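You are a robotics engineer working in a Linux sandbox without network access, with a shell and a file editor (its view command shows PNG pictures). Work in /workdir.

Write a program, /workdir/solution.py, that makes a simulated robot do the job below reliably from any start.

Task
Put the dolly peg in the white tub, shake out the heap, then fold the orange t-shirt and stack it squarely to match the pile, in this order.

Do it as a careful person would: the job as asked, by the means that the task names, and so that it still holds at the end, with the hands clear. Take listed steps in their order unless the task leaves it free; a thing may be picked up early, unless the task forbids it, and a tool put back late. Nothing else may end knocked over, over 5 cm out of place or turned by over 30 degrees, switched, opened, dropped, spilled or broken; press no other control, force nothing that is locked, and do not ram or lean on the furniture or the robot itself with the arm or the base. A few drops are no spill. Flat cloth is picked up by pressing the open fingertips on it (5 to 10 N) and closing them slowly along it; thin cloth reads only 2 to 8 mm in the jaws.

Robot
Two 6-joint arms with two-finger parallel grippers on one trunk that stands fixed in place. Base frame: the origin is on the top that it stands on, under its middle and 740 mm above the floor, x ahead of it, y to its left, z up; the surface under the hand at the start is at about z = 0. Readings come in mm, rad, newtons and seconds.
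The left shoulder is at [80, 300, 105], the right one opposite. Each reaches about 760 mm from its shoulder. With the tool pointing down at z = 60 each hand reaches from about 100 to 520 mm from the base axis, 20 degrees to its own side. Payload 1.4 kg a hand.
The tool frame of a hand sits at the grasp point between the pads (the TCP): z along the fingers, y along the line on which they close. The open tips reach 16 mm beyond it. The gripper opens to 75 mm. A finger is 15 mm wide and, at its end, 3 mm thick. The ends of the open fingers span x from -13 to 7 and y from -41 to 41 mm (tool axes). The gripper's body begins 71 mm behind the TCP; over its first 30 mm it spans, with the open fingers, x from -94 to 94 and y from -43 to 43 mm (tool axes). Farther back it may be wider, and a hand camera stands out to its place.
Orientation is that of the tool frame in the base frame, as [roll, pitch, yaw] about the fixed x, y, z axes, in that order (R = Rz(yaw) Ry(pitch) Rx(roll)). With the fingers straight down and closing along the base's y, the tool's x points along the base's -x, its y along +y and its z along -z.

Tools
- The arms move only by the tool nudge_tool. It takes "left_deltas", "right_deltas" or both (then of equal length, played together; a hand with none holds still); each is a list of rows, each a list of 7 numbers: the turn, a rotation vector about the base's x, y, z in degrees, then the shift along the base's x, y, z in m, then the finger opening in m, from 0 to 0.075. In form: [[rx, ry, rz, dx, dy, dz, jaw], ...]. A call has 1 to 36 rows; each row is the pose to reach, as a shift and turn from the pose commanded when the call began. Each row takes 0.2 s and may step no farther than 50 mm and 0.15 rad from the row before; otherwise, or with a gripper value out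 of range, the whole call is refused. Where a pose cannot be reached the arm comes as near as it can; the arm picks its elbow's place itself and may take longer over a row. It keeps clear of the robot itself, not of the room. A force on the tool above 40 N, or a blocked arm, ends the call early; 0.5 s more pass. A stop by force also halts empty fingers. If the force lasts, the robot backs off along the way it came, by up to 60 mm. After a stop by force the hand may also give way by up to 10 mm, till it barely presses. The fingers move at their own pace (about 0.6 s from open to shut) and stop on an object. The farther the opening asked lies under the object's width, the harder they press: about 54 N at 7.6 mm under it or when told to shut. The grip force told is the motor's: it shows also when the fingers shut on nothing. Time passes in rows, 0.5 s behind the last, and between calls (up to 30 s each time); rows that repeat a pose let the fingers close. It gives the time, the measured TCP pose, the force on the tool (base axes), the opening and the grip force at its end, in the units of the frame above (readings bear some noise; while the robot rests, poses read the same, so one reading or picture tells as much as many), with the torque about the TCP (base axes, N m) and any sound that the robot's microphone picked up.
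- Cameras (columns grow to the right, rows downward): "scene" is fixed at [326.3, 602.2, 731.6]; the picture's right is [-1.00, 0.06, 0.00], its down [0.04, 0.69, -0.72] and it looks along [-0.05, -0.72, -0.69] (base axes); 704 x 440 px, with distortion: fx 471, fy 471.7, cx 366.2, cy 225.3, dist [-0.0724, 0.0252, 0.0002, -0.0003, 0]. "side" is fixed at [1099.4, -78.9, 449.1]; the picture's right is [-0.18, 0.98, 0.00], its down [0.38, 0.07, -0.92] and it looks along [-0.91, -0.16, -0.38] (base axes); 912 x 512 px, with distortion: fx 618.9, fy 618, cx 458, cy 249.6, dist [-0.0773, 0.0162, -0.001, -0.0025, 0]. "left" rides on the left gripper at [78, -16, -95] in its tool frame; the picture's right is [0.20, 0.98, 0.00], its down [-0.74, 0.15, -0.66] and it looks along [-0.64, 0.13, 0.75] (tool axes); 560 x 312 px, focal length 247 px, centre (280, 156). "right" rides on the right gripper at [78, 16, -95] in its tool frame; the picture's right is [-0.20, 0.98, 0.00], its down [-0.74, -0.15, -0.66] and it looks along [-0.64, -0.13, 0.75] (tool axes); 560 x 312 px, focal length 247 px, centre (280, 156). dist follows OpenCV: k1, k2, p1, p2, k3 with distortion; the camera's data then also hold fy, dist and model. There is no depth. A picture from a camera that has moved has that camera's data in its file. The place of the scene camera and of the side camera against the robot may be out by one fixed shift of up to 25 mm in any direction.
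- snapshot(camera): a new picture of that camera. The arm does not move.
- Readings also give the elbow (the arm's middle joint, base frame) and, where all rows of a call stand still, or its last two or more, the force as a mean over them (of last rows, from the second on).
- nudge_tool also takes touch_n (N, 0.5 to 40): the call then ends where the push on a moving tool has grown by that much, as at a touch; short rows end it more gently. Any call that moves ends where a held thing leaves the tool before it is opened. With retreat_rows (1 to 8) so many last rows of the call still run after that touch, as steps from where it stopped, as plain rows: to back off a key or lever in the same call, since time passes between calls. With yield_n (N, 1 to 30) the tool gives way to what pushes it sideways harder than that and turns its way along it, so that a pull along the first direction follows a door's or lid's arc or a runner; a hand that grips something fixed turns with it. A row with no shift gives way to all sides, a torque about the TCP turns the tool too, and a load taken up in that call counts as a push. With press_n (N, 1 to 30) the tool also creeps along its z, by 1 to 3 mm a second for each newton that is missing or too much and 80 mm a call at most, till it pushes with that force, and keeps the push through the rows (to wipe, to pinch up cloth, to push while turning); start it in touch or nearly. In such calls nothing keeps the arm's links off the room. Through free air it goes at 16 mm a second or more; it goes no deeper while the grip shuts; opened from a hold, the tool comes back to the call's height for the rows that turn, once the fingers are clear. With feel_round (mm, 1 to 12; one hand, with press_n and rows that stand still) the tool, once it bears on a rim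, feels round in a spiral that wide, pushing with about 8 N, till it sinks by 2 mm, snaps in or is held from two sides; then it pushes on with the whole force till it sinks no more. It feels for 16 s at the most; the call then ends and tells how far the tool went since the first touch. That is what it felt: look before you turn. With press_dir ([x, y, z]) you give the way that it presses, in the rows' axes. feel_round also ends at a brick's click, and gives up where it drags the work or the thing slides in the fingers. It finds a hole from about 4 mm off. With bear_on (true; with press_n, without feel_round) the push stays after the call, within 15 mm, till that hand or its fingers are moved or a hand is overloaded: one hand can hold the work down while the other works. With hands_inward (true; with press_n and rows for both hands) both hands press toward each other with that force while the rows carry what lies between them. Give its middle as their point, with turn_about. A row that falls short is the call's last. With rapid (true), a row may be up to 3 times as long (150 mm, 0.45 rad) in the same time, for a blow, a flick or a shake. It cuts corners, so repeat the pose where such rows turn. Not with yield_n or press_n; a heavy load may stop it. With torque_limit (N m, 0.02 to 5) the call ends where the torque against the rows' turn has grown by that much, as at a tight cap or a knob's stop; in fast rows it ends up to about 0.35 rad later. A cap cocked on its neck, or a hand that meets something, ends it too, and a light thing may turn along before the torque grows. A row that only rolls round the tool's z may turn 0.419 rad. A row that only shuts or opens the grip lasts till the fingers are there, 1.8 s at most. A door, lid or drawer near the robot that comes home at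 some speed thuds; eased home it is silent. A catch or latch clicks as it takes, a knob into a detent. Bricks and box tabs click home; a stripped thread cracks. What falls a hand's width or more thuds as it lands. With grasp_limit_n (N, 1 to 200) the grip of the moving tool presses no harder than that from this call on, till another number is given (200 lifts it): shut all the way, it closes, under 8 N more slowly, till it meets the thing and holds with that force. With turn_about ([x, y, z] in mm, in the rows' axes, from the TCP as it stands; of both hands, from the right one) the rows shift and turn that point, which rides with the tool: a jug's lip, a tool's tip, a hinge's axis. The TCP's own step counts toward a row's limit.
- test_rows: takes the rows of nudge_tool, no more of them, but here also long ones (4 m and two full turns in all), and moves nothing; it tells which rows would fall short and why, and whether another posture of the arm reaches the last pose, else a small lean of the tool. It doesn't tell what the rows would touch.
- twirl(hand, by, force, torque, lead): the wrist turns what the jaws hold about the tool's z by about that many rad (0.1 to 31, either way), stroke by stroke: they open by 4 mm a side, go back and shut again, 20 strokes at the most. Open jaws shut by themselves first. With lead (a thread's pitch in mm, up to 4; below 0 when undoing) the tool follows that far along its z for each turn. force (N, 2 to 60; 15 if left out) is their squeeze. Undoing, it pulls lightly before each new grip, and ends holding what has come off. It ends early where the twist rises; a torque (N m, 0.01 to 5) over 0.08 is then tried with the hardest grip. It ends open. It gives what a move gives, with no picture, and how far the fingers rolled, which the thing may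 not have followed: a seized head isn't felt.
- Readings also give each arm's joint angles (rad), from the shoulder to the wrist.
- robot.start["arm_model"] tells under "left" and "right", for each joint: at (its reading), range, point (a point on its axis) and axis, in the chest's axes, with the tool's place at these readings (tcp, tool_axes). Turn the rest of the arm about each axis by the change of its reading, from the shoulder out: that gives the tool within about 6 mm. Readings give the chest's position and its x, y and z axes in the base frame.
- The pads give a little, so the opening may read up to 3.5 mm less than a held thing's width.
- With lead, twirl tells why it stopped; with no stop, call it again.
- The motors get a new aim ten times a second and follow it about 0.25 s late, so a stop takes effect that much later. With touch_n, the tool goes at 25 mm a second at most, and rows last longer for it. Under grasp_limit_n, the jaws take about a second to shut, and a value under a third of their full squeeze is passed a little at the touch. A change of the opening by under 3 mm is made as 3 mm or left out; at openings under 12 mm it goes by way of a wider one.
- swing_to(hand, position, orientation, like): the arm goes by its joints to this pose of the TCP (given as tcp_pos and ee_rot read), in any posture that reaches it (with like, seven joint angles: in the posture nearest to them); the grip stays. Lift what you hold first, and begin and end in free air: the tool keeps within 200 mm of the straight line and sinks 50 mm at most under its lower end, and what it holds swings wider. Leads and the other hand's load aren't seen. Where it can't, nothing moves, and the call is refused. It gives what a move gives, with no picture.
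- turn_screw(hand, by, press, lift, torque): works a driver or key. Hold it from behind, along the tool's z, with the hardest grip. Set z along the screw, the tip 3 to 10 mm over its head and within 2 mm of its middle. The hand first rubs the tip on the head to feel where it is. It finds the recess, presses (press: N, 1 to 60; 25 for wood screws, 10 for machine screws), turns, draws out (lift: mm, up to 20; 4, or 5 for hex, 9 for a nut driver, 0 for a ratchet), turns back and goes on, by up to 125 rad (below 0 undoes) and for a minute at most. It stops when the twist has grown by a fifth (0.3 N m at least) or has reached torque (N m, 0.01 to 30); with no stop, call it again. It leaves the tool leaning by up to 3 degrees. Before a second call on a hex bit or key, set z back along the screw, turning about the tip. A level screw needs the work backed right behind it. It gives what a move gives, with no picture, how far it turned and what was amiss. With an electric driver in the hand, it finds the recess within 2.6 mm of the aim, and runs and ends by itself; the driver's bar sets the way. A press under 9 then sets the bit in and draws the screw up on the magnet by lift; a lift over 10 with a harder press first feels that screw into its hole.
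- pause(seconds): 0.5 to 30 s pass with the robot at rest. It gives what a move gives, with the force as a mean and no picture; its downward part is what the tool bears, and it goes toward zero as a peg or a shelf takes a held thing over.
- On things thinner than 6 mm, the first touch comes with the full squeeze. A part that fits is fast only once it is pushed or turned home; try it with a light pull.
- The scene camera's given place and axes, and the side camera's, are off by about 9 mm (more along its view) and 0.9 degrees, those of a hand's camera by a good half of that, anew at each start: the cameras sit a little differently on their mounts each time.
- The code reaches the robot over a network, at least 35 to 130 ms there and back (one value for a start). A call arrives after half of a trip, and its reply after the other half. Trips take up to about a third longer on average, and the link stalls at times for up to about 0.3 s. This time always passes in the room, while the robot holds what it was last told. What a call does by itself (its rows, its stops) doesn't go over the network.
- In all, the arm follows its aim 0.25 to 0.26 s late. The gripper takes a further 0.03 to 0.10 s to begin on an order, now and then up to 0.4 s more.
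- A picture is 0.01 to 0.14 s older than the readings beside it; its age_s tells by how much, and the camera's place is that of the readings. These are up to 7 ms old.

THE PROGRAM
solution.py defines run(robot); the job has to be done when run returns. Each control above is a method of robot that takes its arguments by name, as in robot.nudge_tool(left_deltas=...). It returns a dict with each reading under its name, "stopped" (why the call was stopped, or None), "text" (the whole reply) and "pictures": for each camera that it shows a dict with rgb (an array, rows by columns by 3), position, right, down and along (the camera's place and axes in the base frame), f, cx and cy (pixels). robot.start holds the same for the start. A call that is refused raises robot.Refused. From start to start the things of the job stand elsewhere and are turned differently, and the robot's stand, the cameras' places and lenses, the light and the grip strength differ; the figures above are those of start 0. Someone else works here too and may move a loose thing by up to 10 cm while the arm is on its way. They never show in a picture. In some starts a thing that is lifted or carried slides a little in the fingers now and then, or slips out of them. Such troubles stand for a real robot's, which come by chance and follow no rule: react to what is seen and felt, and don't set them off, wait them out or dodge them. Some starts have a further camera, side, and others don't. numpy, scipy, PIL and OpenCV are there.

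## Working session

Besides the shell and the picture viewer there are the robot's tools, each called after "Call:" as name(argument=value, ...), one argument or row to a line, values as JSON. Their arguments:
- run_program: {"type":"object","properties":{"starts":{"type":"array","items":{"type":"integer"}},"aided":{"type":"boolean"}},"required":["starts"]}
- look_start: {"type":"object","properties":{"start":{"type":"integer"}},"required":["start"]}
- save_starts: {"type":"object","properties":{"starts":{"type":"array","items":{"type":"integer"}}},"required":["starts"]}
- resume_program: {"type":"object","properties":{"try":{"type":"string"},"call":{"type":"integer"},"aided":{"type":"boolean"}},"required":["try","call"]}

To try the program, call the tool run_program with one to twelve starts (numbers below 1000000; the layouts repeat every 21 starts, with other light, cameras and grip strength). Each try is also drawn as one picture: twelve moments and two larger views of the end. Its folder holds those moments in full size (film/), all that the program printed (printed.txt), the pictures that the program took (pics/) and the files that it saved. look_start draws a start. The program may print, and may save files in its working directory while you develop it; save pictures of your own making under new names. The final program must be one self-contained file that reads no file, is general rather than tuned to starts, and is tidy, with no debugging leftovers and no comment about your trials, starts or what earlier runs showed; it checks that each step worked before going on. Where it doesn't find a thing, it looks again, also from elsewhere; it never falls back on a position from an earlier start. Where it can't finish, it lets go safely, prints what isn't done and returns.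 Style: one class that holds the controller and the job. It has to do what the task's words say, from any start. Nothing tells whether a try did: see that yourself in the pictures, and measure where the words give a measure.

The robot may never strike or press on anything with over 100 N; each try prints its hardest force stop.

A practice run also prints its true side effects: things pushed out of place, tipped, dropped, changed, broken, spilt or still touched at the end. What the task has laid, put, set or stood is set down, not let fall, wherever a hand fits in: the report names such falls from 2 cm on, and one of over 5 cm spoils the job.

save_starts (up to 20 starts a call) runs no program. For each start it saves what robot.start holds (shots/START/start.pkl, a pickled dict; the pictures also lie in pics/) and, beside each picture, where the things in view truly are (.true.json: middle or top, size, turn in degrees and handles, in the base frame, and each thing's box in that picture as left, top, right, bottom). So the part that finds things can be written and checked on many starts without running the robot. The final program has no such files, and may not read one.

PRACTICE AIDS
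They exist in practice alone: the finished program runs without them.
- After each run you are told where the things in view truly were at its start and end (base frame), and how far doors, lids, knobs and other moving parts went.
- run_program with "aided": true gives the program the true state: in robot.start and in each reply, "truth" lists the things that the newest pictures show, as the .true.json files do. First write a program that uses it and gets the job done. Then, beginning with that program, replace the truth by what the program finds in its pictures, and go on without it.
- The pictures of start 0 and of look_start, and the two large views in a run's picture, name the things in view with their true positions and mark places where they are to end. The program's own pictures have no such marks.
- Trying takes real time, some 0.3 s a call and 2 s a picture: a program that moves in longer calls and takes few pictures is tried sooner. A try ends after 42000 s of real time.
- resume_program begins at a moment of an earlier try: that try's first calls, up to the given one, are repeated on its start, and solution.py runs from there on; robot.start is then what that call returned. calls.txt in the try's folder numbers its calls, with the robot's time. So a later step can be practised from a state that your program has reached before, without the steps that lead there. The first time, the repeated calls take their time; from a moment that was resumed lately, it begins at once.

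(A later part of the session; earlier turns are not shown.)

```bash
cd /workdir; cat src/30_vision.py src/40_peg.py
```

```text
    # ---- Cameras ----

    def view(self, hand):
        picture = self.robot.snapshot(camera=hand)['pictures'][hand]
        rgb = cv2.GaussianBlur(picture['rgb'].astype(np.float32), (0, 0), 0.7)
        return {'hand': hand, 'rgb': rgb * self.balance[hand], 'reading': self.reading(hand),
                'shut': self.width(hand) < 1, 'arms': [self.balls(h, self.joints(h)) for h in HANDS]}

    @staticmethod
    def mount(hand, error):
        """Place and axes (right, down, along) of a hand's camera in the tool frame."""
        s = SIDE[hand]
        axes = Job.euler('ZYX', PI / 2 - s * 0.2043, 0, 0) @ Job.euler('ZYX', 0, 0, -0.7168)
        return np.array([78, -16 * s, -95]) + error[9:12], Rotation.from_rotvec(error[6:9]).as_matrix() @ axes

    def camera(self, hand, reading, error):
        point, axes = self.forward(hand, reading + error[:6])
        shift, turn = self.mount(hand, error)
        return point + axes @ shift, axes @ turn

    def eye(self, view):
        return self.camera(view['hand'], view['reading'], self.error[view['hand']])

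    def project(self, view, points):
        centre, axes = self.eye(view)
        seen = (points - centre) @ axes
        pixels = CENTRE + FOCAL * seen[..., :2] / np.maximum(seen[..., 2:], 1)
        return np.where(seen[..., 2:] > 1, pixels, -1e4)

    @staticmethod
    def tint(rgb, plus, minus):
        return (rgb[..., plus] - rgb[..., minus]) / (rgb.sum(-1) + 30)

    def table_edges(self, view):
        """Two points (edge number, column, row) of each table edge that a view shows."""
        green, red = self.tint(view['rgb'], 1, 0), view['rgb'][..., 0]
        level, across, found = np.median(green[green > 0.02]), np.arange(-36, 36, 0.5), []
        (right, left, near), rng = TABLE, np.random.default_rng(0)
        for edge, (first, last, outward) in enumerate((((near, right, 0), (1100, right, 0), (0, -1, 0)),
                                                       ((near, left, 0), (1100, left, 0), (0, 1, 0)),
                                                       ((near, right, 0), (near, left, 0), (-1, 0, 0)))):
            points = np.linspace(first, last, 200)
            pixels = self.project(view, points)
            inside = (abs(pixels - CENTRE) < CENTRE + 25).all(1)
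            if inside.sum() < 5:
                continue
            start, end = pixels[inside][[0, -1]]
            along = (end - start) / np.linalg.norm(end - start)
            normal = np.array([-along[1], along[0]])
            normal *= np.sign(normal @ (self.project(view, points[inside][0] + outward) - start))
            steps = []
            for s in np.arange(0, np.linalg.norm(end - start), 4):
                scan = (start + s * along + across[:, None] * normal - 0.5).T[::-1]
                g, r = (map_coordinates(layer, scan, order=1, cval=np.nan) for layer in (green, red))
                for j in 12 + np.nonzero((g[12:-13] > 0.35 * level) & (g[13:-12] <= 0.35 * level))[0]:
                    if (g[j - 11:j - 4].min() > 0.5 * level and g[j + 5:j + 11].max() < -0.02
                            and r[j:j + 6].max() > r[j - 10:j - 5].mean() + 15):
                        rise = np.clip(np.diff(r[j - 4:j + 5]), 0, None) ** 2
                        steps.append((s, np.average(across[j - 4:j + 4] + 0.25, weights=rise)))
            if len(steps) < 12:
                continue
            s, off = np.array(steps).T
            pairs = [p for p in rng.choice(len(s), (60, 2)) if abs(s[p[0]] - s[p[1]]) > 15]
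            fits = [abs(off - np.polyval(np.polyfit(s[p], off[p], 1), s)) < 1 for p in pairs]
            good = max(fits, key=np.sum, default=s < 0)
            if good.sum() >= 12:
                line = np.polyfit(s[good], off[good], 1)
                for at in s[good].mean() + s[good].std() * np.array([-1, 1]):
                    found.append((edge, *(start + at * along + np.polyval(line, at) * normal)))
        return found

    def find_fingers(self, hand, views):
        """Keeps the outline of the shut fingers, which are dark in every view; gives their tip's pixel."""
        light = np.median([np.maximum(self.tint(v['rgb'], 1, 0) * 12, self.tint(v['rgb'], 0, 2) * 4)
                           for v in views], 0)
        _, labels = cv2.connectedComponents(cv2.morphologyEx(np.uint8(light < 0.45), cv2.MORPH_OPEN, np.ones((2, 2))))
        mask = labels == labels[280, 280]
        rows, columns = np.nonzero(mask[100:, 250:310])
        top = rows < rows.min() + 3
        self.fingers[hand] = cv2.dilate(np.uint8(mask), np.ones((9, 9))) > 0
        return np.array([250.5 + columns[top].mean(), 100.0 + rows.min()])

    def calibrate(self):
        """Finds the joints' offsets and the cameras' seats from the table's edges and the fingertips."""
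        views = []
        self.move(self.shifted(dict.fromkeys(HANDS, 120 * UP)), dict.fromkeys(HANDS, 0.0), step=60)
        for postures in [dict.fromkeys(HANDS, q) for q in CALIBRATION] + SURVEY[:1]:
            self.move(postures, step=90, hold=3)
            views += [self.view(h) for h in HANDS]
        self.fit_calibration(views)

    def fit_calibration(self, views):
        tips, seen = {}, {}
        for hand in HANDS:
            own = [v for v in views if v['hand'] == hand]
            mat = np.median([np.nanmedian(self.from_above(v, v['rgb'])[40:380, 60:450], (0, 1)) for v in own], 0)
            self.balance[hand] = np.float32(MAT / mat)
            for v in own:
                v['rgb'] *= self.balance[hand]
            tips[hand] = self.find_fingers(hand, own)
            seen[hand] = np.array([[*v['reading'], *e] for v in own for e in self.table_edges(v)]).reshape(-1, 9)
        spread = np.r_[np.tile([0.012, 0.01, 0.012, 0.03, 0.03, 0.03, 0.006, 0.006, 0.006, 3, 3, 3], 2), 8, 8, 8, 0.01]

        def misses(x):
            table, turn, out = TABLE + x[24:27], self.euler('ZYX', x[27], 0, 0), []
            anchors = np.array([[0, table[0], 0], [0, table[1], 0], [table[2], 0, 0]]) @ turn.T
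            for hand, error in zip(HANDS, x[:24].reshape(2, 12)):
                shift, axes = self.mount(hand, error)
                tip = (APEX - shift) @ axes
                out.append(CENTRE + FOCAL * tip[:2] / tip[2] - tips[hand])
                edge = seen[hand][:, 6].astype(int)
                centre, axes = self.camera(hand, seen[hand][:, :6], error)
                line = np.einsum('nji,nj->ni', axes, np.cross(anchors[edge] - centre, turn.T[edge // 2]))
                out.append(((line[:, :2] * (seen[hand][:, 7:] - CENTRE)).sum(1) + FOCAL * line[:, 2])
                           / np.hypot(line[:, 0], line[:, 1]))
            return np.concatenate(out)

        x = np.zeros(28)
        for scale in (4.0, 0.7):
            x = least_squares(lambda y: np.r_[np.arcsinh(misses(y) / scale) * scale / 0.7, y / spread],
                              x, x_scale=spread).x
        self.error = dict(zip(HANDS, x[:24].reshape(2, 12)))
        self.table = np.append(TABLE + x[24:27], x[27])
        for hand in HANDS:
            self.goal[hand] = self.command[hand] - self.lead[hand] + self.error[hand][:6]
        return misses(x)

    def from_above(self, view, layer, height=3.0):
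        """A layer of a view, drawn on the map's grid as if all lay at one height; NaN where it is unseen."""
        rows, columns = np.indices(GRID)
        points = np.dstack([ORIGIN[0] + CELL * columns, ORIGIN[1] + CELL * rows, np.full(GRID, height)])
        pixels = np.float32(self.project(view, points) - 0.5)
        return cv2.remap(np.float32(layer), pixels[..., 0], pixels[..., 1], cv2.INTER_LINEAR, borderValue=(np.nan,) * 3)

    def hidden(self, view):
        """The pixels of a view that show the robot itself."""
        rgb, (centre, axes) = view['rgb'], self.eye(view)
        if view['shut']:
            mask = np.uint8(self.fingers[view['hand']])
        else:
            grey = (self.tint(rgb, 1, 0) < 0.03) & (abs(self.tint(rgb, 0, 2)) < 0.15) & (rgb.sum(2) < 330)
            _, labels = cv2.connectedComponents(cv2.morphologyEx(np.uint8(grey), cv2.MORPH_OPEN, np.ones((3, 3))))
            mask = cv2.dilate(np.uint8(np.isin(labels, labels[240:][labels[240:] > 0])), np.ones((7, 7)))
        for hand, balls in zip(HANDS, view['arms']):
            first = 13 if hand == view['hand'] else 0
            for ball, radius in zip(balls[first:], RADII[first:]):
                depth = (ball - centre) @ axes[:, 2]
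                if depth > 0.5 * np.linalg.norm(ball - centre):
                    cv2.circle(mask, np.int32(self.project(view, ball)).tolist(), int(FOCAL * (radius + 12) / depth), 1, -1)
        return mask > 0

    def colours(self, view):
        """Masks of a view for the mat, pale wood, the orange cloth, white and blue."""
        rgb = np.minimum(view['rgb'], 255 * self.balance[view['hand']].min())
        warm, green = self.tint(rgb, 0, 2), self.tint(rgb, 1, 0)
        mat = (green > 0.022) & (abs(warm) < 0.1)
        light = rgb.sum(2) / (np.median(rgb[mat].sum(1)) if mat.sum() > 3000 else 300)
        mat &= light < 1.45
        return {'mat': mat, 'wood': ~mat & (warm > 0.075) & (light > 0.8), 'orange': (warm > 0.15) & (green < -0.01),
                'white': ~mat & (abs(warm) <= 0.075) & (light > 0.75),
                'blue': (warm < -0.1) & (self.tint(rgb, 2, 1) > 0.04)}

    def chart(self, views, kinds, height=3.0):
        """Map of the table: 1 where the views show one of these colours, 0 where not, NaN where unseen."""
        rows, columns = np.indices(GRID)
        x, y = ORIGIN[0] + CELL * columns, ORIGIN[1] + CELL * rows
        total, weights = np.zeros(GRID), np.zeros(GRID)
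        for view in views:
            colours, centre = self.colours(view), self.eye(view)[0]
            shown = np.where(self.hidden(view), np.nan, np.any([colours[k] for k in kinds], 0))
            layer = self.from_above(view, shown, height)
            weight = np.isfinite(layer) / ((x - centre[0]) ** 2 + (y - centre[1]) ** 2 + centre[2] ** 2) ** 2
            total, weights = total + weight * np.nan_to_num(layer), weights + weight
        across = y - self.table[3] * x
        total[(across < self.table[0] + 14) | (across > self.table[1] - 14)] = 0
        return total / np.where(weights > 0, weights, np.nan)

    @staticmethod
    def outlines(chart, least=300.0):
        """Outlines (mm) of the patches of a map, the largest first."""
        found = cv2.findContours(np.uint8(chart > 0.5), cv2.RETR_EXTERNAL, cv2.CHAIN_APPROX_NONE)[0]
        found = [np.float32(ORIGIN + CELL * c[:, 0]) for c in found]
        return sorted((c for c in found if cv2.contourArea(c) > least), key=cv2.contourArea, reverse=True)

    def box(self, outline):
        """Centre, length, width and the heading of the long side of the least rectangle round an outline."""
        centre, (a, b), angle = cv2.minAreaRect(outline)
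        along = (np.radians(angle) + (PI / 2 if b > a else 0)) % PI
        return {'centre': np.array(centre), 'length': max(a, b) + CELL, 'width': min(a, b) + CELL, 'along': along}

    def overlook(self, hand, spot, height, pixel=(280, 70)):
        """A posture from which the camera looks steeply down on a spot and shows it at a pixel."""
        ray = np.append((np.array(pixel) - CENTRE) / FOCAL, 1)
        target, seed = np.append(spot, 0), np.array([0.0, 0.3, 1.2, 1.2, 1.1, 1.6])
        error = np.append(np.zeros(6), self.error[hand][6:])

        def misses(q):
            centre, axes = self.camera(hand, q, error)
            sight = (target - centre) / np.linalg.norm(target - centre)
            return np.r_[(centre - target - height * UP) * [1, 1, 2], 900 * (axes @ ray / np.linalg.norm(ray) - sight),
                         25 * (q - seed)]

        return least_squares(misses, seed, bounds=(LOW + [0.15, 0.15, 0.65, 0.15, 0.15, 0.15], HIGH - 0.15)).x

    def survey(self):
        """Views of the working area from both hands."""
        self.rise(HANDS)
        for hand in list(self.adrift):
            self.regain(hand)
        views = []
        for postures in SURVEY:
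            self.move(postures, dict.fromkeys(HANDS, 0.0), step=90, hold=3)
            views += [self.view(h) for h in HANDS]
        return views

    # ---- The peg and the tub ----

    def find_peg(self, views):
        for outline in self.outlines(self.chart(views, ['wood'], 9.0)):
            peg = self.box(outline)
            if 70 < peg['length'] < 150 and peg['width'] < 38:
                return peg
        return None

    def find_tub(self, views):
        white = cv2.morphologyEx(np.nan_to_num(self.chart(views, ['white'], 24.0)), cv2.MORPH_OPEN, np.ones((3, 3)))
        for outline in self.outlines(white, 3000):
            tub = self.box(outline)
            if 120 < tub['length'] < 190 and 85 < tub['width'] < 145 and cv2.contourArea(cv2.convexHull(outline)) > 11000:
                self.blocks['tub'] = {**tub, 'height': 45.0}
                return tub
        return None

    def search(self, name, find, spot=None, height=330.0):
        """Looks for a thing with the right hand: above the spot where it was last seen, then over the table."""
        spots = [] if spot is None else [spot]
        for spot in spots + [(x, y) for x in (500, 700, 300) for y in (-260, -60)]:
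            self.rise(['right'])
            views = []
            for pixel in ((160, 110), (400, 110)):
                self.move({'right': self.overlook('right', spot, height, pixel)}, step=90, hold=3)
                views.append(self.view('right'))
            thing = find(views)
            if thing is not None:
                return thing
        raise RuntimeError(f'the {name} was not found')

    def across(self, thing, height):
        """The right hand's posture at a height over a long thing, to close across it."""
        outward = self.heading(thing['centre'] - [BASE_X, -BASE_Y])
        heading = thing['along'] + PI * (np.cos(thing['along'] - outward) > 0.25)
        return self.posture('right', np.append(thing['centre'], height), self.tool(heading))

    def take_peg(self, peg):
        """Closes the right hand on the peg; gives the tool's height at the grasp, or None."""
        self.move({'right': self.across(peg, 150.0)}, {'right': 75.0}, step=90)
        for _ in range(4):
            self.move({'right': self.across(peg, 100.0)}, hold=2)
            seen = self.find_peg([self.view('right')])
            if seen is None or np.linalg.norm(seen['centre'] - peg['centre']) > 120:
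                return None
            moved, peg = np.linalg.norm(seen['centre'] - peg['centre']), seen
            if moved < 12:
                break
        self.move({'right': self.across(peg, 70.0)}, {'right': 36.0}, rows=2, hold=1)
        self.settle(['right'])
        self.touch_down({'right': self.across(peg, TIP + 14)}, 22.0)
        self.move(self.shifted({'right': (self.place('right')[2] + 2 - self.aim('right')[0][2]) * UP}))
        self.send({'right': [self.command['right']] * 3}, {'right': [0.0] * 3}, grasp_limit_n=25)
        height = self.place('right')[2]
        self.rise(['right'], 110.0)
        return height if 8 < self.width('right') < 24 else None

    def put_peg_in_tub(self):
        tub = self.search('tub', self.find_tub)
        peg = None
        for _ in range(5):
            peg = self.search('peg', self.find_peg, None if peg is None else peg['centre'])
            if np.linalg.norm(peg['centre'] - tub['centre']) < 45:
                return tub
            height = self.take_peg(peg)
            if height is not None:
                tub = self.search('tub', self.find_tub, tub['centre'])
                self.move({'right': self.across(tub, 150.0)}, step=60)
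                self.move({'right': self.across(tub, 95.0)})
                self.settle(['right'])
                if self.width('right') > 8:
                    self.touch_down({'right': self.across(tub, height + 18)}, 18.0)
                    self.set_jaws({'right': 30.0})
                    peg = tub
            self.rise(['right'])
            self.send({'right': [self.command['right']]}, {'right': [0.0]}, grasp_limit_n=200)
            tub = self.search('tub', self.find_tub, tub['centre'])
        raise RuntimeError('the peg did not get into the tub')
```

```bash
cd /workdir; cat src/50_cloth.py src/60_unfold.py
```

```text
    # ---- Handling cloth ----

    def cloth(self, views):
        """The outline of the orange shirt."""
        found = self.outlines(self.chart(views, ['orange'], 5.0), 4000)
        if not found:
            raise RuntimeError('the shirt was not found')
        return found[0]

    def spot(self, hand, tip, out, offset, closing, lean=(0.0, 0.0)):
        """A grasp at an offset from a tip of the outline; out leads off the cloth, closing is the fingers' line."""
        natural = self.heading(tip - [BASE_X, SIDE[hand] * BASE_Y]) + PI - 0.45 * SIDE[hand]
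        camera = self.heading(closing) + PI / 2
        camera += PI * (np.cos(camera - natural) < 0)
        return {'tip': np.array(tip, float), 'out': out / np.linalg.norm(out), 'offset': offset,
                'axes': self.leaning(self.tool(camera), lean)}

    @staticmethod
    def leaning(axes, lean):
        """Tool axes tipped so that the fingers point toward a level vector, by its length in rad."""
        return Rotation.from_rotvec([lean[1], -lean[0], 0]).as_matrix() @ axes

    def fingertips(self, hand):
        point, axes = self.aim(hand)
        return point + TIP * axes[:, 2]

    def grasps(self, spots):
        return self.postures({h: np.append(s['tip'] + s['offset'], 0) for h, s in spots.items()},
                             {h: s['axes'] for h, s in spots.items()}, level=True, ahead=TIP)

    def refind(self, hand, spot):
        """Finds the tip of a spot anew from close by."""
        chart = self.chart([self.view(hand)], ['orange'], 5.0)
        rim = (chart > 0.5) & (cv2.dilate(np.uint8(chart <= 0.5), np.ones((3, 3))) > 0)
        points = ORIGIN + CELL * np.argwhere(rim)[:, ::-1] - spot['tip']
        points = points[np.linalg.norm(points, axis=1) < 40]
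        if len(points) >= 10:
            score = points @ spot['out'] - (points @ spot['out'][::-1].dot(np.diag([-1, 1]))) ** 2 / 80
            shift = points[score > score.max() - 1.5].mean(0)
            if np.linalg.norm(shift) < 35:
                spot['tip'] = spot['tip'] + shift
                return
        raise Mishap('the cloth is not where it was seen')

    def give(self, hand):
        """How far a command must lie under the table for each newton of push."""
        slope = (self.forward(hand, self.goal[hand] + 1e-3 * np.eye(6))[0][:, 2] - self.aim(hand)[0][2]) / 1e-3
        return 0.65 * (slope ** 2 / STIFFNESS).sum()

    def press(self, hands, force):
        """Makes hands that touch the table push on it with a force."""
        self.move(self.shifted({h: (self.place(h)[2] - self.aim(h)[0][2] - force * self.give(h)) * UP for h in hands}))

    def pinch(self, spots, opening=45.0):
        """Presses open fingertips on the cloth, closes them along it and lifts it a little."""
        def raised(height):
            return self.shifted(dict.fromkeys(spots, height * UP), grasps)

        grasps = self.grasps(spots)
        high, low = raised(130), raised(55)
        self.move({h: [high[h], low[h]] for h in spots}, dict.fromkeys(spots, 75.0), step=70, hold=2)
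        for hand, spot in spots.items():
            self.refind(hand, spot)
        grasps = self.grasps(spots)
        self.move(raised(35), dict.fromkeys(spots, opening), rows=2, hold=1)
        self.touch_down(raised(14), 22.0)
        for _ in range(3):
            self.press(spots, 7.0)
            try:
                self.move({h: self.goal[h] for h in spots}, dict.fromkeys(spots, 0.0), rows=5, hold=2)
                return self.carry(raised(25))
            except Mishap:
                if not self.state['stopped'] or max(self.jaw[h] for h in spots) == 0:
                    raise
        raise Mishap('the cloth keeps leaving the fingers')

    def carry(self, ways, step=45.0, hold=0):
        """Moves hands that hold cloth."""
        self.move(ways, step=step, hold=hold)
        if min(self.width(h) for h in ways) < 0.4:
            raise Mishap('the cloth is not in the fingers')

    def course(self, waypoints, axes=None):
        """Postures that take the fingertips through waypoints (each a point for every hand).

        The tools keep near to the axes, which are given once or for each waypoint, else near to their present ones.
        """
        near, ways = self.goal, {h: [] for h in waypoints[0]}
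        axes = axes or self.axes()
        for points, wanted in zip(waypoints, axes if isinstance(axes, list) else [axes] * len(waypoints)):
            near = self.postures(points, wanted, near=near, ahead=TIP)
            for hand in ways:
                ways[hand].append(near[hand])
        return ways

    def release(self):
        """Lets go of cloth that both hands have brought down to the table."""
        self.move({h: self.goal[h] for h in HANDS}, dict.fromkeys(HANDS, 45.0), rows=3, hold=1)
        self.move(self.shifted(dict.fromkeys(HANDS, 55 * UP)))

    def pair(self, x, z, span, y=MIDDLE, turn=0.0):
        """Points for the two hands, a span apart round a middle, side by side unless they are turned."""
        return {h: np.append([x, y] + SIDE[h] * span / 2 * self.unit(PI / 2 + turn), z) for h in HANDS}

    def axes(self):
        return {h: self.aim(h)[1] for h in HANDS}

    def facing(self, lean, turn=0.0):
        """Tools side by side that lean toward each other, with the cameras on the outside."""
        return {h: self.tool(SIDE[h] * PI / 2 + turn, lean) for h in HANDS}

    def stretch(self):
        """Draws the hands apart until the cloth between them is taut; gives their distance."""
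        for _ in range(16):
            span = self.place('left')[1] - self.place('right')[1]
            if self.aim('left')[0][1] - self.aim('right')[0][1] > span + 15:
                break
            self.carry(self.shifted({h: np.array([0, 13.0 * SIDE[h], 0]) for h in HANDS}))
        return span

    def shake(self):
        high = {h: self.goal[h] for h in HANDS}
        low = self.shifted(dict.fromkeys(HANDS, np.array([-30.0, 0, -70])))
        self.carry({h: [low[h], low[h], high[h], high[h]] * 2 for h in HANDS}, step=140)

    # ---- Shaking out and spreading ----

    def tip_spot(self, hand, tip, centre):
        out = (tip - centre) / np.linalg.norm(tip - centre)
        return self.spot(hand, tip, out, -16 * out, out[::-1] * [-1, 1])

    def take_tips(self, left, right):
        self.pinch({'left': self.tip_spot('left', left, right), 'right': self.tip_spot('right', right, left)}, 40.0)

    def take_heap(self, outline, anew):
        """Takes the cloth by its two farthest tips or, anew, by one of them and the tip that stands out between.

        Where they lie close, one is first drawn away.
        """
        hull = cv2.convexHull(outline)[:, 0].astype(float)
        apart = np.linalg.norm(hull[:, None] - hull, axis=-1)
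        tips = hull[list(np.unravel_index(apart.argmax(), apart.shape))]
        if anew:
            apex = hull[abs((hull - tips[0]) @ self.unit(self.heading(tips[1] - tips[0]) + PI / 2)).argmax()]
            tips = [apex, max(tips, key=lambda p: np.linalg.norm(p - apex))]
        left, right = sorted(tips, key=lambda p: -p[1] - 0.3 * p[0])
        if np.linalg.norm(left - right) > 350 or anew:
            return self.take_tips(left, right)
        self.move({'right': PARK}, step=90)
        self.pinch({'left': self.tip_spot('left', left, right)}, 40.0)
        toward = np.array([480.0, 160.0]) - right
        left = right + 390 * toward / np.linalg.norm(toward)
        self.carry(self.course([{'left': np.append(left, 50)}]))
        self.move({'right': SURVEY[1]['right']}, step=90, hold=3)
        outline = self.cloth([self.view('right')])
        right = outline[np.linalg.norm(outline - left, axis=1).argmax()]
        self.pinch({'right': self.tip_spot('right', right, left)}, 40.0)

    def hang(self, height, span):
        """Holds the cloth up, draws it taut from a span between the hands and shakes it; gives their distance."""
        left, right = (self.fingertips(h) for h in HANDS)
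        first, turn = np.linalg.norm((left - right)[:2]), self.wrap(self.heading(left - right) - PI / 2)
        way, axes = [], []
        if max(left[2], right[2]) < 100:
            way, axes = [{h: self.fingertips(h) + 100 * UP for h in HANDS}], [self.axes()]
        for part in np.linspace(0, 1, 2 + int(abs(turn) / 0.5))[1:]:
            x, y, z, wide = (1 - part) * np.r_[(left + right)[:2] / 2, 150, first] + part * np.array([330, MIDDLE, height, span])
            way.append(self.pair(x, z, wide, y, (1 - part) * turn))
            axes.append(self.facing(0.3, (1 - part) * turn))
        self.carry(self.course(way, axes), step=70)
        span = self.stretch()
        self.shake()
        return span

    def unwind(self, upper, span):
        """Shakes the cloth as it hangs from one hand, so that what is wound round its held edge falls open."""
        lower = HANDS[upper == 'left']
        below = np.array([350, 30 + SIDE[lower] * 0.28 * span, 490 - 0.75 * span])
        ways = self.course([{upper: np.array([x, 30 + SIDE[upper] * 0.17 * span, z]), lower: below}
                            for x, z in ((385, 490), (315, 400))], self.facing(0.3))
        self.carry({h: way[0] for h, way in ways.items()}, step=70)
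        self.carry({h: [low, low, high, high] * 2 for h, (high, low) in ways.items()}, step=140)

    def shake_out(self):
        """Shakes the held cloth and lays it down, drawing it toward the robot."""
        span = self.hang(425, np.linalg.norm(self.place('left') - self.place('right')))
        for hand in HANDS:
            self.unwind(hand, span)
        self.carry(self.course([self.pair(330, 425, span - 10)], self.facing(0.3)), step=70)
        self.shake()
        way = ((530, 320), (510, 250), (390, 120), (265, 20), (215, 5))
        self.carry(self.course([self.pair(x, z, span, 15) for x, z in way], self.facing(0.3)))
        self.release()

    def find_hem(self, outline):
        """The corners of the hem where it lies flat (left, right, as seen from the neck), or None."""
        points = outline.astype(float)
        corners = [int(np.linalg.norm(points - c, axis=1).argmin()) for c in cv2.approxPolyDP(outline, 5, True)[:, 0]]
        best, least = None, 1.0
        for first in corners:
            ring = np.roll(points, -first, 0) - points[first]
            for last in (np.array(corners) - first) % len(points):
                width = np.linalg.norm(ring[last])
                if not (270 < width < 345 and 45 < last < len(ring) - 90):
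                    continue
                along = ring[last] / width
                inward = np.array([along[1], -along[0]])
                sides = np.array([ring[-45], ring[last + 45] - ring[last]])
                sides /= np.linalg.norm(sides, axis=1)[:, None]
                fault = (abs(ring[:last] @ inward).max() / 28) ** 2 + ((1 - sides @ inward) / 0.3).sum()
                if fault < least:
                    best, least = (points[first], points[first] + ring[last]), fault
        return best

    def face_up(self, views, outline):
        """Whether the star on the shirt's front shows, away from the edge where a flap may show its tip."""
        inside = cv2.fillPoly(np.zeros(GRID, np.uint8), [np.int32((outline - ORIGIN) / CELL)], 1)
        white = self.chart(views, ['white'], 5.0) > 0.5
        return (white & (cv2.distanceTransform(inside, cv2.DIST_L2, 3) * CELL > 34)).sum() * CELL ** 2 > 250

    def corner(self, hand, tip, side, out):
        """A grasp just inside a corner; side and out lead off the cloth across its two edges."""
        return self.spot(hand, tip, side + out, -19 * out - 14 * side, out, -0.25 * side)

    def take_crosswise(self, hem, left, out):
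        """Takes each corner of a hem that lies far with the hand of the other side, one after the other."""
        self.move({'right': PARK}, step=90)
        for hand, tip, side in (('left', hem[1], -left), ('right', hem[0], left)):
            axes = self.tool(self.heading([BASE_X, SIDE[hand] * BASE_Y] - tip), 0.3)
            self.pinch({hand: {**self.corner(hand, tip, side, out), 'axes': axes}}, 36.0)
            if hand == 'left':
                way = [np.append(hem[0] - near * out - right * left, z)
                       for near, right, z in ((60, 260, 100), (150, 150, 130), (230, 30, 30))]
                self.carry(self.course([{'left': p} for p in way], {'left': self.tool(1.8, 0.5)}))

    def spread(self, hem, face_up):
        """Takes the shirt by the corners of its hem, shakes it and lays it down with the neck far."""
        left = (hem[0] - hem[1]) / np.linalg.norm(hem[0] - hem[1])
        out = np.array([left[1], -left[0]])
        if not face_up and left[1] > 0.7:
            self.take_crosswise(hem, left, out)
        else:
            sides = {'left': (hem[0], left), 'right': (hem[1], -left)}
            if left[1] < 0:
                sides = dict(zip(HANDS[::-1], sides.values()))
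            self.pinch({h: self.corner(h, tip, side, out) for h, (tip, side) in sides.items()}, 36.0)
        span = self.hang(455, 250.0)
        way = ((510, 95, 455), (615, 95, 425), (600, 95, 370), (470, 85, 245), (330, 70, 115), (220, 58, 30), (172, 55, 8))
        self.carry(self.course([self.pair(x, z, span, y) for x, y, z in way], self.facing(0.3)))
        self.release()

    def put_down(self):
        """After a mishap: lays out across the table what a hand still holds."""
        held = [h for h in HANDS if self.jaw[h] == 0 and self.width(h) > 0.4]
        if len(held) == 1 and self.aim(held[0])[0][2] > 100:
            hand, other = held[0], HANDS[held[0] == 'left']
            self.move({other: PARK}, step=90)
            way = [{hand: np.array([370, MIDDLE + SIDE[hand] * y, z])} for y, z in ((-70, 380), (-70, 250), (110, 80), (200, 8))]
            self.move(self.course(way, self.facing(0.3)), step=45)
        elif held:
            self.move(self.course([{h: np.append(self.fingertips(h)[:2], 8) for h in held}], self.facing(0.3)), step=45)
        self.release()
```

```bash
cd /workdir; cat src/70_fold.py solution.py dev/base.py dev/ed.py
```

```text
    # ---- Folding ----

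    def measure(self, outline):
        """The frame of a shirt that lies with its neck far: the hem's middle, the axes (left, ahead), the outline in them."""
        points, turn = outline.astype(float), 0.0
        for _ in range(3):
            axes = np.array([self.unit(turn + PI / 2), self.unit(turn)])
            u, v = axes @ points.T
            collar = np.mean([points[(v + 0.15 * side * u).argmax()] for side in (1, -1)], 0)
            band = (v > v.min() + 60) & (v < v.min() + 160)
            middle = (u[band].min() + u[band].max()) / 2
            sides = [np.median(u[band & side]) for side in (u > middle, u < middle)]
            turn = self.heading(collar - np.array([np.mean(sides), v.min() + 110]) @ axes)
        hem = np.median(v[(v < v.min() + 60) & (abs(u - middle) < 70)])
        return {'origin': np.array([np.mean(sides), hem]) @ axes, 'axes': axes, 'u': u - np.mean(sides), 'v': v - hem,
                'width': sides[0] - sides[1], 'length': collar @ axes[1] - hem}

    @staticmethod
    def edge(shirt, side, v):
        """How far to a side the outline lies at a distance from the hem."""
        return (side * shirt['u'][abs(shirt['v'] - v) < 4]).max()

    def turn_over(self, ends, swing, height=0.7):
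        """Carries the held edge in an arc to its ends, tipping the tools back toward the fold by an angle."""
        starts, waypoints, axes = {h: self.fingertips(h)[:2] for h in ends}, [], []
        for part in np.linspace(0, 1, 7)[2:]:
            waypoints.append({})
            axes.append({})
            for hand, end in ends.items():
                way = end - starts[hand]
                z = height * np.linalg.norm(way) / 2 * np.sin(PI * part) + 14 * part
                waypoints[-1][hand] = np.append(starts[hand] + way * (1 - np.cos(PI * part)) / 2, z)
                axes[-1][hand] = self.leaning(self.aim(hand)[1], -swing * part * way / np.linalg.norm(way))
        self.carry(self.course(waypoints, axes), step=30, hold=1)
        self.set_jaws(dict.fromkeys(ends, 25.0))
        away = {h: np.append(ends[h] - starts[h], 0) / np.linalg.norm(ends[h] - starts[h]) for h in ends}
        first = self.shifted({h: 25 * away[h] + 8 * UP for h in ends})
        second = self.shifted({h: 35 * away[h] + 70 * UP for h in ends})
        self.move({h: [first[h], second[h]] for h in ends})

    def fold_in(self, shirt, hand, u, v, line, slant=0.0):
        """Folds the point of the outline at u, v over the back, across a line that far from the middle."""
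        out, ahead = shirt['axes'] * [[SIDE[hand]], [1]]
        spot = self.spot(hand, shirt['origin'] + u * out + v * ahead, out + slant * ahead, -22 * out - 30 * slant * ahead, out)
        self.pinch({hand: spot}, 30.0)
        held = spot['tip'] + spot['offset'] - 15 * out
        self.turn_over({hand: held - (2 * ((held - shirt['origin']) @ out - line) - self.LOSS) * out}, self.SWING)

    def fold_sides(self, shirt):
        for hand, other in (HANDS[::-1], HANDS):
            self.move({other: PARK}, step=90)
            u, v = SIDE[hand] * shirt['u'], shirt['v']
            sleeve = np.where(v > 250, u + 0.5 * v, 0).argmax()
            self.fold_in(shirt, hand, u[sleeve], v[sleeve], 92, 0.5)
            self.fold_in(shirt, hand, self.edge(shirt, SIDE[hand], 60), 60, 92)

    def fold_hem(self, shirt, length):
        """Folds the hem's end up over the back, leaving a length to the collar."""
        (left, ahead), spots, ends = shirt['axes'], {}, {}
        for hand in HANDS:
            out = SIDE[hand] * left
            corner = (SIDE[hand] * shirt['u'] - shirt['v']).argmax()
            tip = shirt['origin'] + shirt['u'][corner] * left + shirt['v'][corner] * ahead
            grasp = shirt['origin'] + (self.edge(shirt, SIDE[hand], 45) - 20) * out + 32 * ahead
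            spots[hand] = self.spot(hand, tip, out - ahead, grasp - tip, ahead, -0.35 * out)
        self.pinch(spots, 40.0)
        for hand, spot in spots.items():
            held = spot['tip'] + spot['offset'] + 20 * ahead
            ends[hand] = held + (2 * (shirt['length'] - length - (held - shirt['origin']) @ ahead) - 10) * ahead
        self.turn_over(ends, 0.0)
import sys; sys.path.insert(0,'/workdir/dev')
from base import *
def run(robot):
    j=Dev(robot); j.watch('hang')
    j.calibrate(); j.put_peg_in_tub(); shaken=0
    for attempt in range(4):
        try:
            vs=j.survey(); o=j.cloth(vs); hem=j.find_hem(o); up=j.face_up(vs,o); j.log('LOOK hem',hem and [I(p) for p in hem],'up',up)
            if hem is None: j.take_heap(o,shaken%2); j.shake_out(); shaken+=1
            else: j.spread(hem,up); break
        except Mishap as e: j.log('MISHAP',e); print(j.n,e); j.put_down()
    j.survey()
"""development wrapper: builds Job from src/, logs, stores state for resuming"""
import sys,glob,os,time,pickle,copy
sys.path.insert(0,'/workdir/dev')
SRC=''.join(open(f).read() for f in sorted(glob.glob('/workdir/src/*.py')))
exec(compile(SRC,'job','exec'))
np.set_printoptions(precision=2,suppress=True,linewidth=200)
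def I(v): return '('+','.join(str(int(round(float(a)))) for a in v)+')'
def V(*a): return np.array(a,float)
def startno(): return int(os.getcwd().split('start')[-1].split('_')[0])
def P(f): return pickle.load(open(f,'rb'))
class Tap:
    """counts and logs the robot's calls"""
    def __init__(s,robot,job): s.r=robot; s.job=job; s.start=robot.start; s.Refused=robot.Refused
    def __getattr__(s,name):
        def call(**kw):
            j=s.job; r=getattr(s.r,name)(**kw); j.n+=1; j.truth=r.get('truth') or j.truth
            if name!='nudge_tool': j.store()
            if name=='snapshot':
                c=kw['camera']; pic=dict(r['pictures'][c]); cv2.imwrite(f'p{j.n:03d}_{c}.png',pic['rgb'][...,::-1])
                pic.update(balance=j.balance.get(c),arms=[j.balls(h,j.joints(h)) for h in HANDS],cam=c,truth=r.get('truth'),error=copy.deepcopy(j.error),reading={h:j.reading(h) for h in HANDS},jaw={h:j.width(h) for h in HANDS}); pickle.dump(pic,open(f'p{j.n:03d}_{c}.pkl','wb'))
            elif name!='nudge_tool': j.log(f'[{j.n}] {name}',r['text'][:200].replace('\n',' '))
            return r
        return call
class Dev(Job):
    SKIP=('robot','state','out','t0','hist','truth')
    def __init__(s,robot,resume=None):
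        s.n=0; s.truth=robot.start.get('truth'); s.t0=time.time(); s.out=open('log.txt','w',buffering=1); s.hist={}; s.fresh=False
        Job.__init__(s,Tap(robot,s))
        if resume:
            s.__dict__.update(P(f'/workdir/runs/{resume[0]}/st{resume[1]:03d}.pkl'))
            s.n=resume[1]
    def store(s):
        d={k:v for k,v in s.__dict__.items() if k not in s.SKIP and k!='SKIP'}; pickle.dump(d,open(f'st{s.n:03d}.pkl','wb'))
    def log(s,*a): print(*a,file=s.out)
    def send(s,commands,jaws,**o):
        try: Job.send(s,commands,jaws,**o)
        finally: s.note(commands); s.store()
    def note(s,commands):
        r=s.state; f=sys._getframe(2); names=[]
        while f and len(names)<2:
            if f.f_code.co_name not in('move','<dictcomp>','run','g','carry'): names.append(f.f_code.co_name)
            if f.f_code.co_name=='run': break
            f=f.f_back
        txt=f"[{s.n}] {'<'.join(names)} t={r['time_s']:.0f}/{time.time()-s.t0:.0f} {r['stopped'] or ''}"
        for h in commands: txt+=f" |{h[0]} {I(s.place(h))} e{I(s.place(h)-s.aim(h)[0])} F{I(r[h+'_contact_force'])} w={r[h+'_grip_width']}"
        s.log(txt)
        for l in r['text'].split('\n'):
            if not l.startswith(('left_','right_','time_s','chest','left joints','right joints')): s.log('     >',l)
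        with open('dyn.pkl','ab') as o: pickle.dump((s.n,{h:(s.command[h],s.reading(h),r[h+'_contact_force'],r[h+'_wrist_torque'],s.lead[h]) for h in commands}),o)
    def refind(s,h,spot):
        t=spot['tip'].copy()
        try: Job.refind(s,h,spot)
        finally: s.log('    refind',h,I(t),I(spot['tip']-t))
    def watch(s,*names):
        for name in names:
            def g(*a,name=name,f=getattr(s,name),**k):
                try: return f(*a,**k)
                finally: s.log('    after',name); s.snap('scene'); s.shirt()
            setattr(s,name,g); s.SKIP=s.SKIP+(name,)
    def snap(s,*cams):
        for c in cams:
            try: s.robot.snapshot(camera=c)
            except s.robot.Refused: pass
    def shirt(s):
        for t in (s.truth or []):
            if t['name'].startswith('orange'): s.log('    own',*map(I,t['own_corners']),'neck',I(t['neck']),'open',t['lies_open'],'top',t['top_z'],'box',*map(I,t['corners'])); return t
def offline(run,call=None):
    j=Job.__new__(Job); f=sorted(glob.glob(f'/workdir/runs/{run}/st*.pkl'))[-1] if call is None else f'/workdir/runs/{run}/st{call:03d}.pkl'
    j.__dict__.update(P(f)); j.log=print; return j
def asview(f):
    p=P(f); h=p['cam']; return {'hand':h,'rgb':cv2.GaussianBlur(p['rgb'].astype(np.float32),(0,0),0.7)*np.float32(p.get('balance',1)),'reading':p['reading'][h],'shut':p['jaw'][h]<1,'truth':p['truth'],'arms':p.get('arms',[])}
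def variant():
    """takes the next entry of /workdir/queue.txt"""
    import fcntl
    with open('/workdir/queue.txt','r+') as f:
        fcntl.flock(f,fcntl.LOCK_EX); l=f.read().strip().split('\n'); f.seek(0); f.truncate(); f.write('\n'.join(l[1:])+'\n')
    print(l[0]); return eval('dict('+l[0]+')')
def sub(f,a,b):
    f=f if f.startswith(('/','dev','sol')) else '/workdir/src/'+[g for g in sorted(__import__('os').listdir('/workdir/src')) if g.startswith(f)][0]
    s=open(f).read(); assert s.count(a)==1,(f,s.count(a),a); open(f,'w').write(s.replace(a,b))
def method(f,name,text):
    """replaces (or appends) a method"""
    import re,os
    f='/workdir/src/'+[g for g in sorted(os.listdir('/workdir/src')) if g.startswith(f)][0]
    s=open(f).read(); m=re.search(r'(    @staticmethod\n)?    def '+name+r'\(.*?(?=\n    (def |@|# -)|\Z)',s,re.S)
    text=text.strip('\n')+'\n' if text else ''
    s=s[:m.start()]+text+s[m.end()+(0 if text else 1):] if m else s+'\n'+text
    open(f,'w').write(s)
```

View /workdir/start0/pics/000_scene.png

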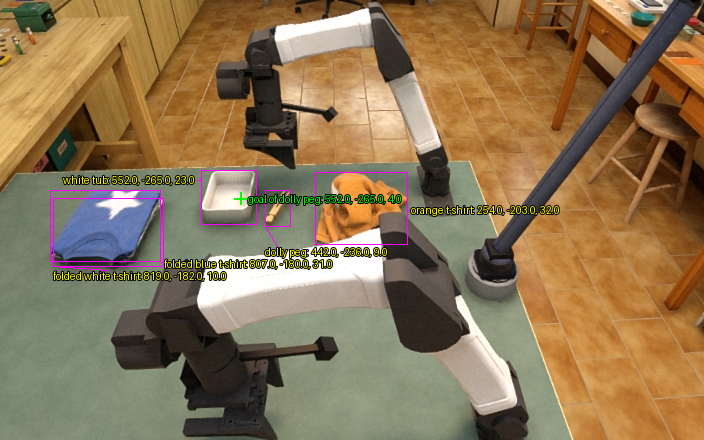

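```bash
cd /workdir; cat dev/sv.py dev/looks.py dev/dry.py dev/last.sh; ls runs | tail -30; ls; nproc
```

```text
"""sv.py run:call ... : fused survey (4 views ending at or before call) with outline"""
import sys; sys.path.insert(0,'/workdir/dev')
from show import *
def views(run,call=999,n=4):
    fs=[f for f in sorted(glob.glob(f'/workdir/runs/{run}/p*.pkl')) if int(f.split('/')[-1][1:4])<=call and f.endswith(('left.pkl','right.pkl'))]
    return [asview(f) for f in fs[-n:]]
def fused(j,vs,z=5):
    r,c=np.indices(GRID); x,y=ORIGIN[0]+CELL*c,ORIGIN[1]+CELL*r; tot=np.zeros(GRID+(3,)); W=np.zeros(GRID)
    for v in vs:
        e=j.eye(v)[0]; im=j.from_above(v,np.where(j.hidden(v)[...,None],np.nan,v['rgb']),z); w=np.isfinite(im[...,0])/((x-e[0])**2+(y-e[1])**2+e[2]**2)**6*1e30
        tot+=np.nan_to_num(im)*w[...,None]; W+=w
    return tot/np.maximum(W,1e-30)[...,None]
if __name__=='__main__':
    ims=[]; k=float(os.environ.get('S',1)); X=eval(os.environ.get('X','(60,720)')); Y=eval(os.environ.get('Y','(-340,400)'))
    for a in sys.argv[1:]:
        run,call,n=(a.split(':')+['',''])[:3]; j=offline(run); vs=views(run,int(call or 999),int(n or 4))
        try: o=j.cloth(vs); hem=j.find_hem(o) or []
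        except RuntimeError: o=np.zeros((1,2)); hem=[]
        ims.append(disp(fused(j,vs),X,Y,k,vs[-1]['truth'],hem,[o] if os.environ.get('O') else []))
    montage(ims,'/workdir/view/a.png',min(len(ims),max(1,1650//ims[0].shape[1])),None,sys.argv[1:])
"""looks.py run... : all surveys of runs, one row a run"""
import sys; sys.path.insert(0,'/workdir/dev')
from sv import *
import re
k=float(os.environ.get('S',0.75)); X=eval(os.environ.get('X','(60,680)')); Y=eval(os.environ.get('Y','(-280,400)')); first=int(os.environ.get('F',0)); last=int(os.environ.get('L',9999))
ims,names=[],[]
for run in sys.argv[1:]:
    j=offline(run); c=[int(m) for m in re.findall(r'^\[(\d+)\] (?:send<)?survey',open(f'/workdir/runs/{run}/log.txt').read(),re.M)]
    for a,b in zip(c,c[1:]):
        if b-a==3 and first<=b<=last:
            vs=views(run,b+2); ims.append(disp(fused(j,vs),X,Y,k,vs[-1]['truth'] if os.environ.get('T') else None)); names.append(f'{run}:{b+2}')
montage(ims,'/workdir/view/a.png',min(len(ims),max(1,1650//ims[0].shape[1])),None,names)
"""dry.py start run call: mock with refind switched off; reports arm gaps"""
import sys; sys.path.insert(0,'/workdir/dev')
from mock import *
import base
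base.Dev.refind=lambda s,h,p:None
base.Dev.stretch=lambda s:(lambda d:290 if d<255 else 490)(s.place('left')[1]-s.place('right')[1])
note=base.Dev.note
import numpy as np
def pathgap(s,c):
    n=len(next(iter(c.values()))); return min(s.gap(*[s.balls(h,np.array(c[h][i])+s.error[h][:6] if h in c else s.goal[h]) for h in HANDS]) for i in range(n)), min(s.headroom(s.balls(h,np.array(c[h])+s.error[h][:6])[:,1:13],RADII[1:13]).min() for h in c), min((lambda b:s.gap(b[:,:13],b[:,-3:],PADDED,RADII[-3:]).min())(s.balls(h,np.array(c[h])+s.error[h][:6])) for h in c)
def n2(s,c):
    note(s,c); s.log('      gap',I(pathgap(s,c)),*[I(100*s.aim(h)[1][:,2])+I(100*s.aim(h)[1][:,0]) for h in c])
base.Dev.note=n2
k=sys.argv[1]; d=f'/tmp/mock_start{k}'; os.makedirs(d,exist_ok=True); os.chdir(d)
m=Mock(int(k)%21,(sys.argv[2],int(sys.argv[3])) if len(sys.argv)>3 else None); runpy.run_path('/workdir/solution.py')['run'](m)
import re; print(re.sub(r' e\([^)]*\) F\([^)]*\)| w=[\d.]+| t=\S+','',open('log.txt').read().replace('\n      gap',' gap')))
#!/bin/bash
# last.sh [first call]: logs of the newest batch
cd /workdir; date +%T; n=$(ls runs | tail -1 | cut -c1-3)
for r in runs/${RUN:-$n}_*${K}; do echo "== $r"; awk -v a=${1:-0} '/^\[[0-9]+\]/{n=substr($1,2)+0} n>=a' $r/log.txt | grep -E -e "${G:-.}" | cut -c1-${W:-170}; tail -n 6 $r/printed.txt | cut -c1-200; done
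016_start1
017_start1
018_start1
019_start1
020_start1
021_start1
022_start1
023_start0
023_start1
023_start12
023_start2
023_start4
023_start5
024_start1
025_start0
025_start1
025_start12
025_start17
025_start2
025_start4
025_start5
025_start7
026_start0
026_start1
026_start11
026_start17
026_start2
026_start5
026_start7
026_start9
dev
pics
queue.txt
runs
shots
solution.py
src
start0
view
2
```

```bash
cd /workdir; S=0.8 X='(100,680)' Y='(-240,360)' python3 dev/sv.py 026_start0 026_start7 026_start11 026_start17 026_start1 026_start2; for k in 0 7 11 17; do tail -n 4 runs/026_start$k/log.txt; done
```

```text
[136] release<spread t=188/1123  |l (178,207,79) e(4,-2,0) F(1,1,-2) w=45.6 |r (179,-96,80) e(6,3,2) F(1,-1,-2) w=45.6
[137] rise<survey t=189/1125  |l (173,209,172) e(0,0,2) F(0,2,-2) w=45.6 |r (176,-98,173) e(3,1,3) F(1,0,-2) w=45.6
[138] survey t=193/1127  |l (338,247,359) e(3,1,-2) F(-2,-3,-3) w=0.0 |r (332,-117,336) e(-2,-1,-2) F(-2,2,-2) w=0.0
[141] survey t=195/1129  |l (384,230,309) e(-1,0,-2) F(-2,0,-4) w=0.0 |r (339,-214,311) e(0,-1,5) F(0,1,0) w=0.0
[132] release<spread t=211/1320  |l (177,182,80) e(4,-4,2) F(0,1,-3) w=44.8 |r (177,-70,82) e(4,5,3) F(0,0,-2) w=45.4
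[133] rise<survey t=212/1322  |l (179,181,171) e(5,-4,1) F(0,1,-1) w=44.8 |r (176,-68,174) e(3,7,4) F(1,-1,-1) w=45.4
[134] survey t=216/1324  |l (339,247,360) e(4,1,0) F(-1,-2,-2) w=0.0 |r (333,-115,335) e(-1,0,-3) F(-2,2,-2) w=0.0
[137] survey t=218/1327  |l (384,230,307) e(-1,0,-3) F(-2,0,-4) w=0.0 |r (340,-212,308) e(1,1,2) F(1,1,-2) w=0.0
[132] release<spread t=178/1074  |l (178,195,80) e(4,-3,2) F(1,1,-1) w=44.8 |r (178,-82,81) e(5,6,3) F(0,-1,-3) w=45.2
[133] rise<survey t=179/1077  |l (172,200,173) e(-1,2,3) F(1,0,-2) w=44.8 |r (174,-88,175) e(1,0,5) F(0,-1,-1) w=45.2
[134] survey t=183/1079  |l (339,248,359) e(4,2,-2) F(-1,-1,-1) w=0.0 |r (333,-115,335) e(-2,1,-3) F(-3,1,-3) w=0.0
[137] survey t=185/1081  |l (385,230,307) e(0,0,-3) F(-2,-1,-4) w=0.0 |r (339,-213,308) e(0,1,2) F(0,3,-3) w=0.0
[135] swing_to time_s: 191.3 left_tcp_pos: [177.8, 181.8, 170.0] left_ee_rot: [-3.074, 0.288, 1.583] left_contact_force: [-1.0, 2.7, -3.6] left_wrist_torque: [-0.08, -0.02, -0.05] left_grip_width: 45.2 left_gripper_
[136] swing_to time_s: 192.2 left_tcp_pos: [177.7, 181.8, 170.1] left_ee_rot: [-3.072, 0.288, 1.583] left_contact_force: [-0.9, 2.7, -3.3] left_wrist_torque: [-0.08, -0.03, -0.04] left_grip_width: 45.2 left_gripper_
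[137] survey t=196/1167  |l (339,249,359) e(4,3,-1) F(-2,-3,-2) w=0.0 |r (336,-116,333) e(1,0,-5) F(-3,2,-3) w=0.0
[140] survey t=198/1170  |l (384,229,309) e(-1,-1,-2) F(-3,0,-4) w=0.0 |r (340,-212,307) e(2,1,1) F(0,0,-2) w=0.0
```

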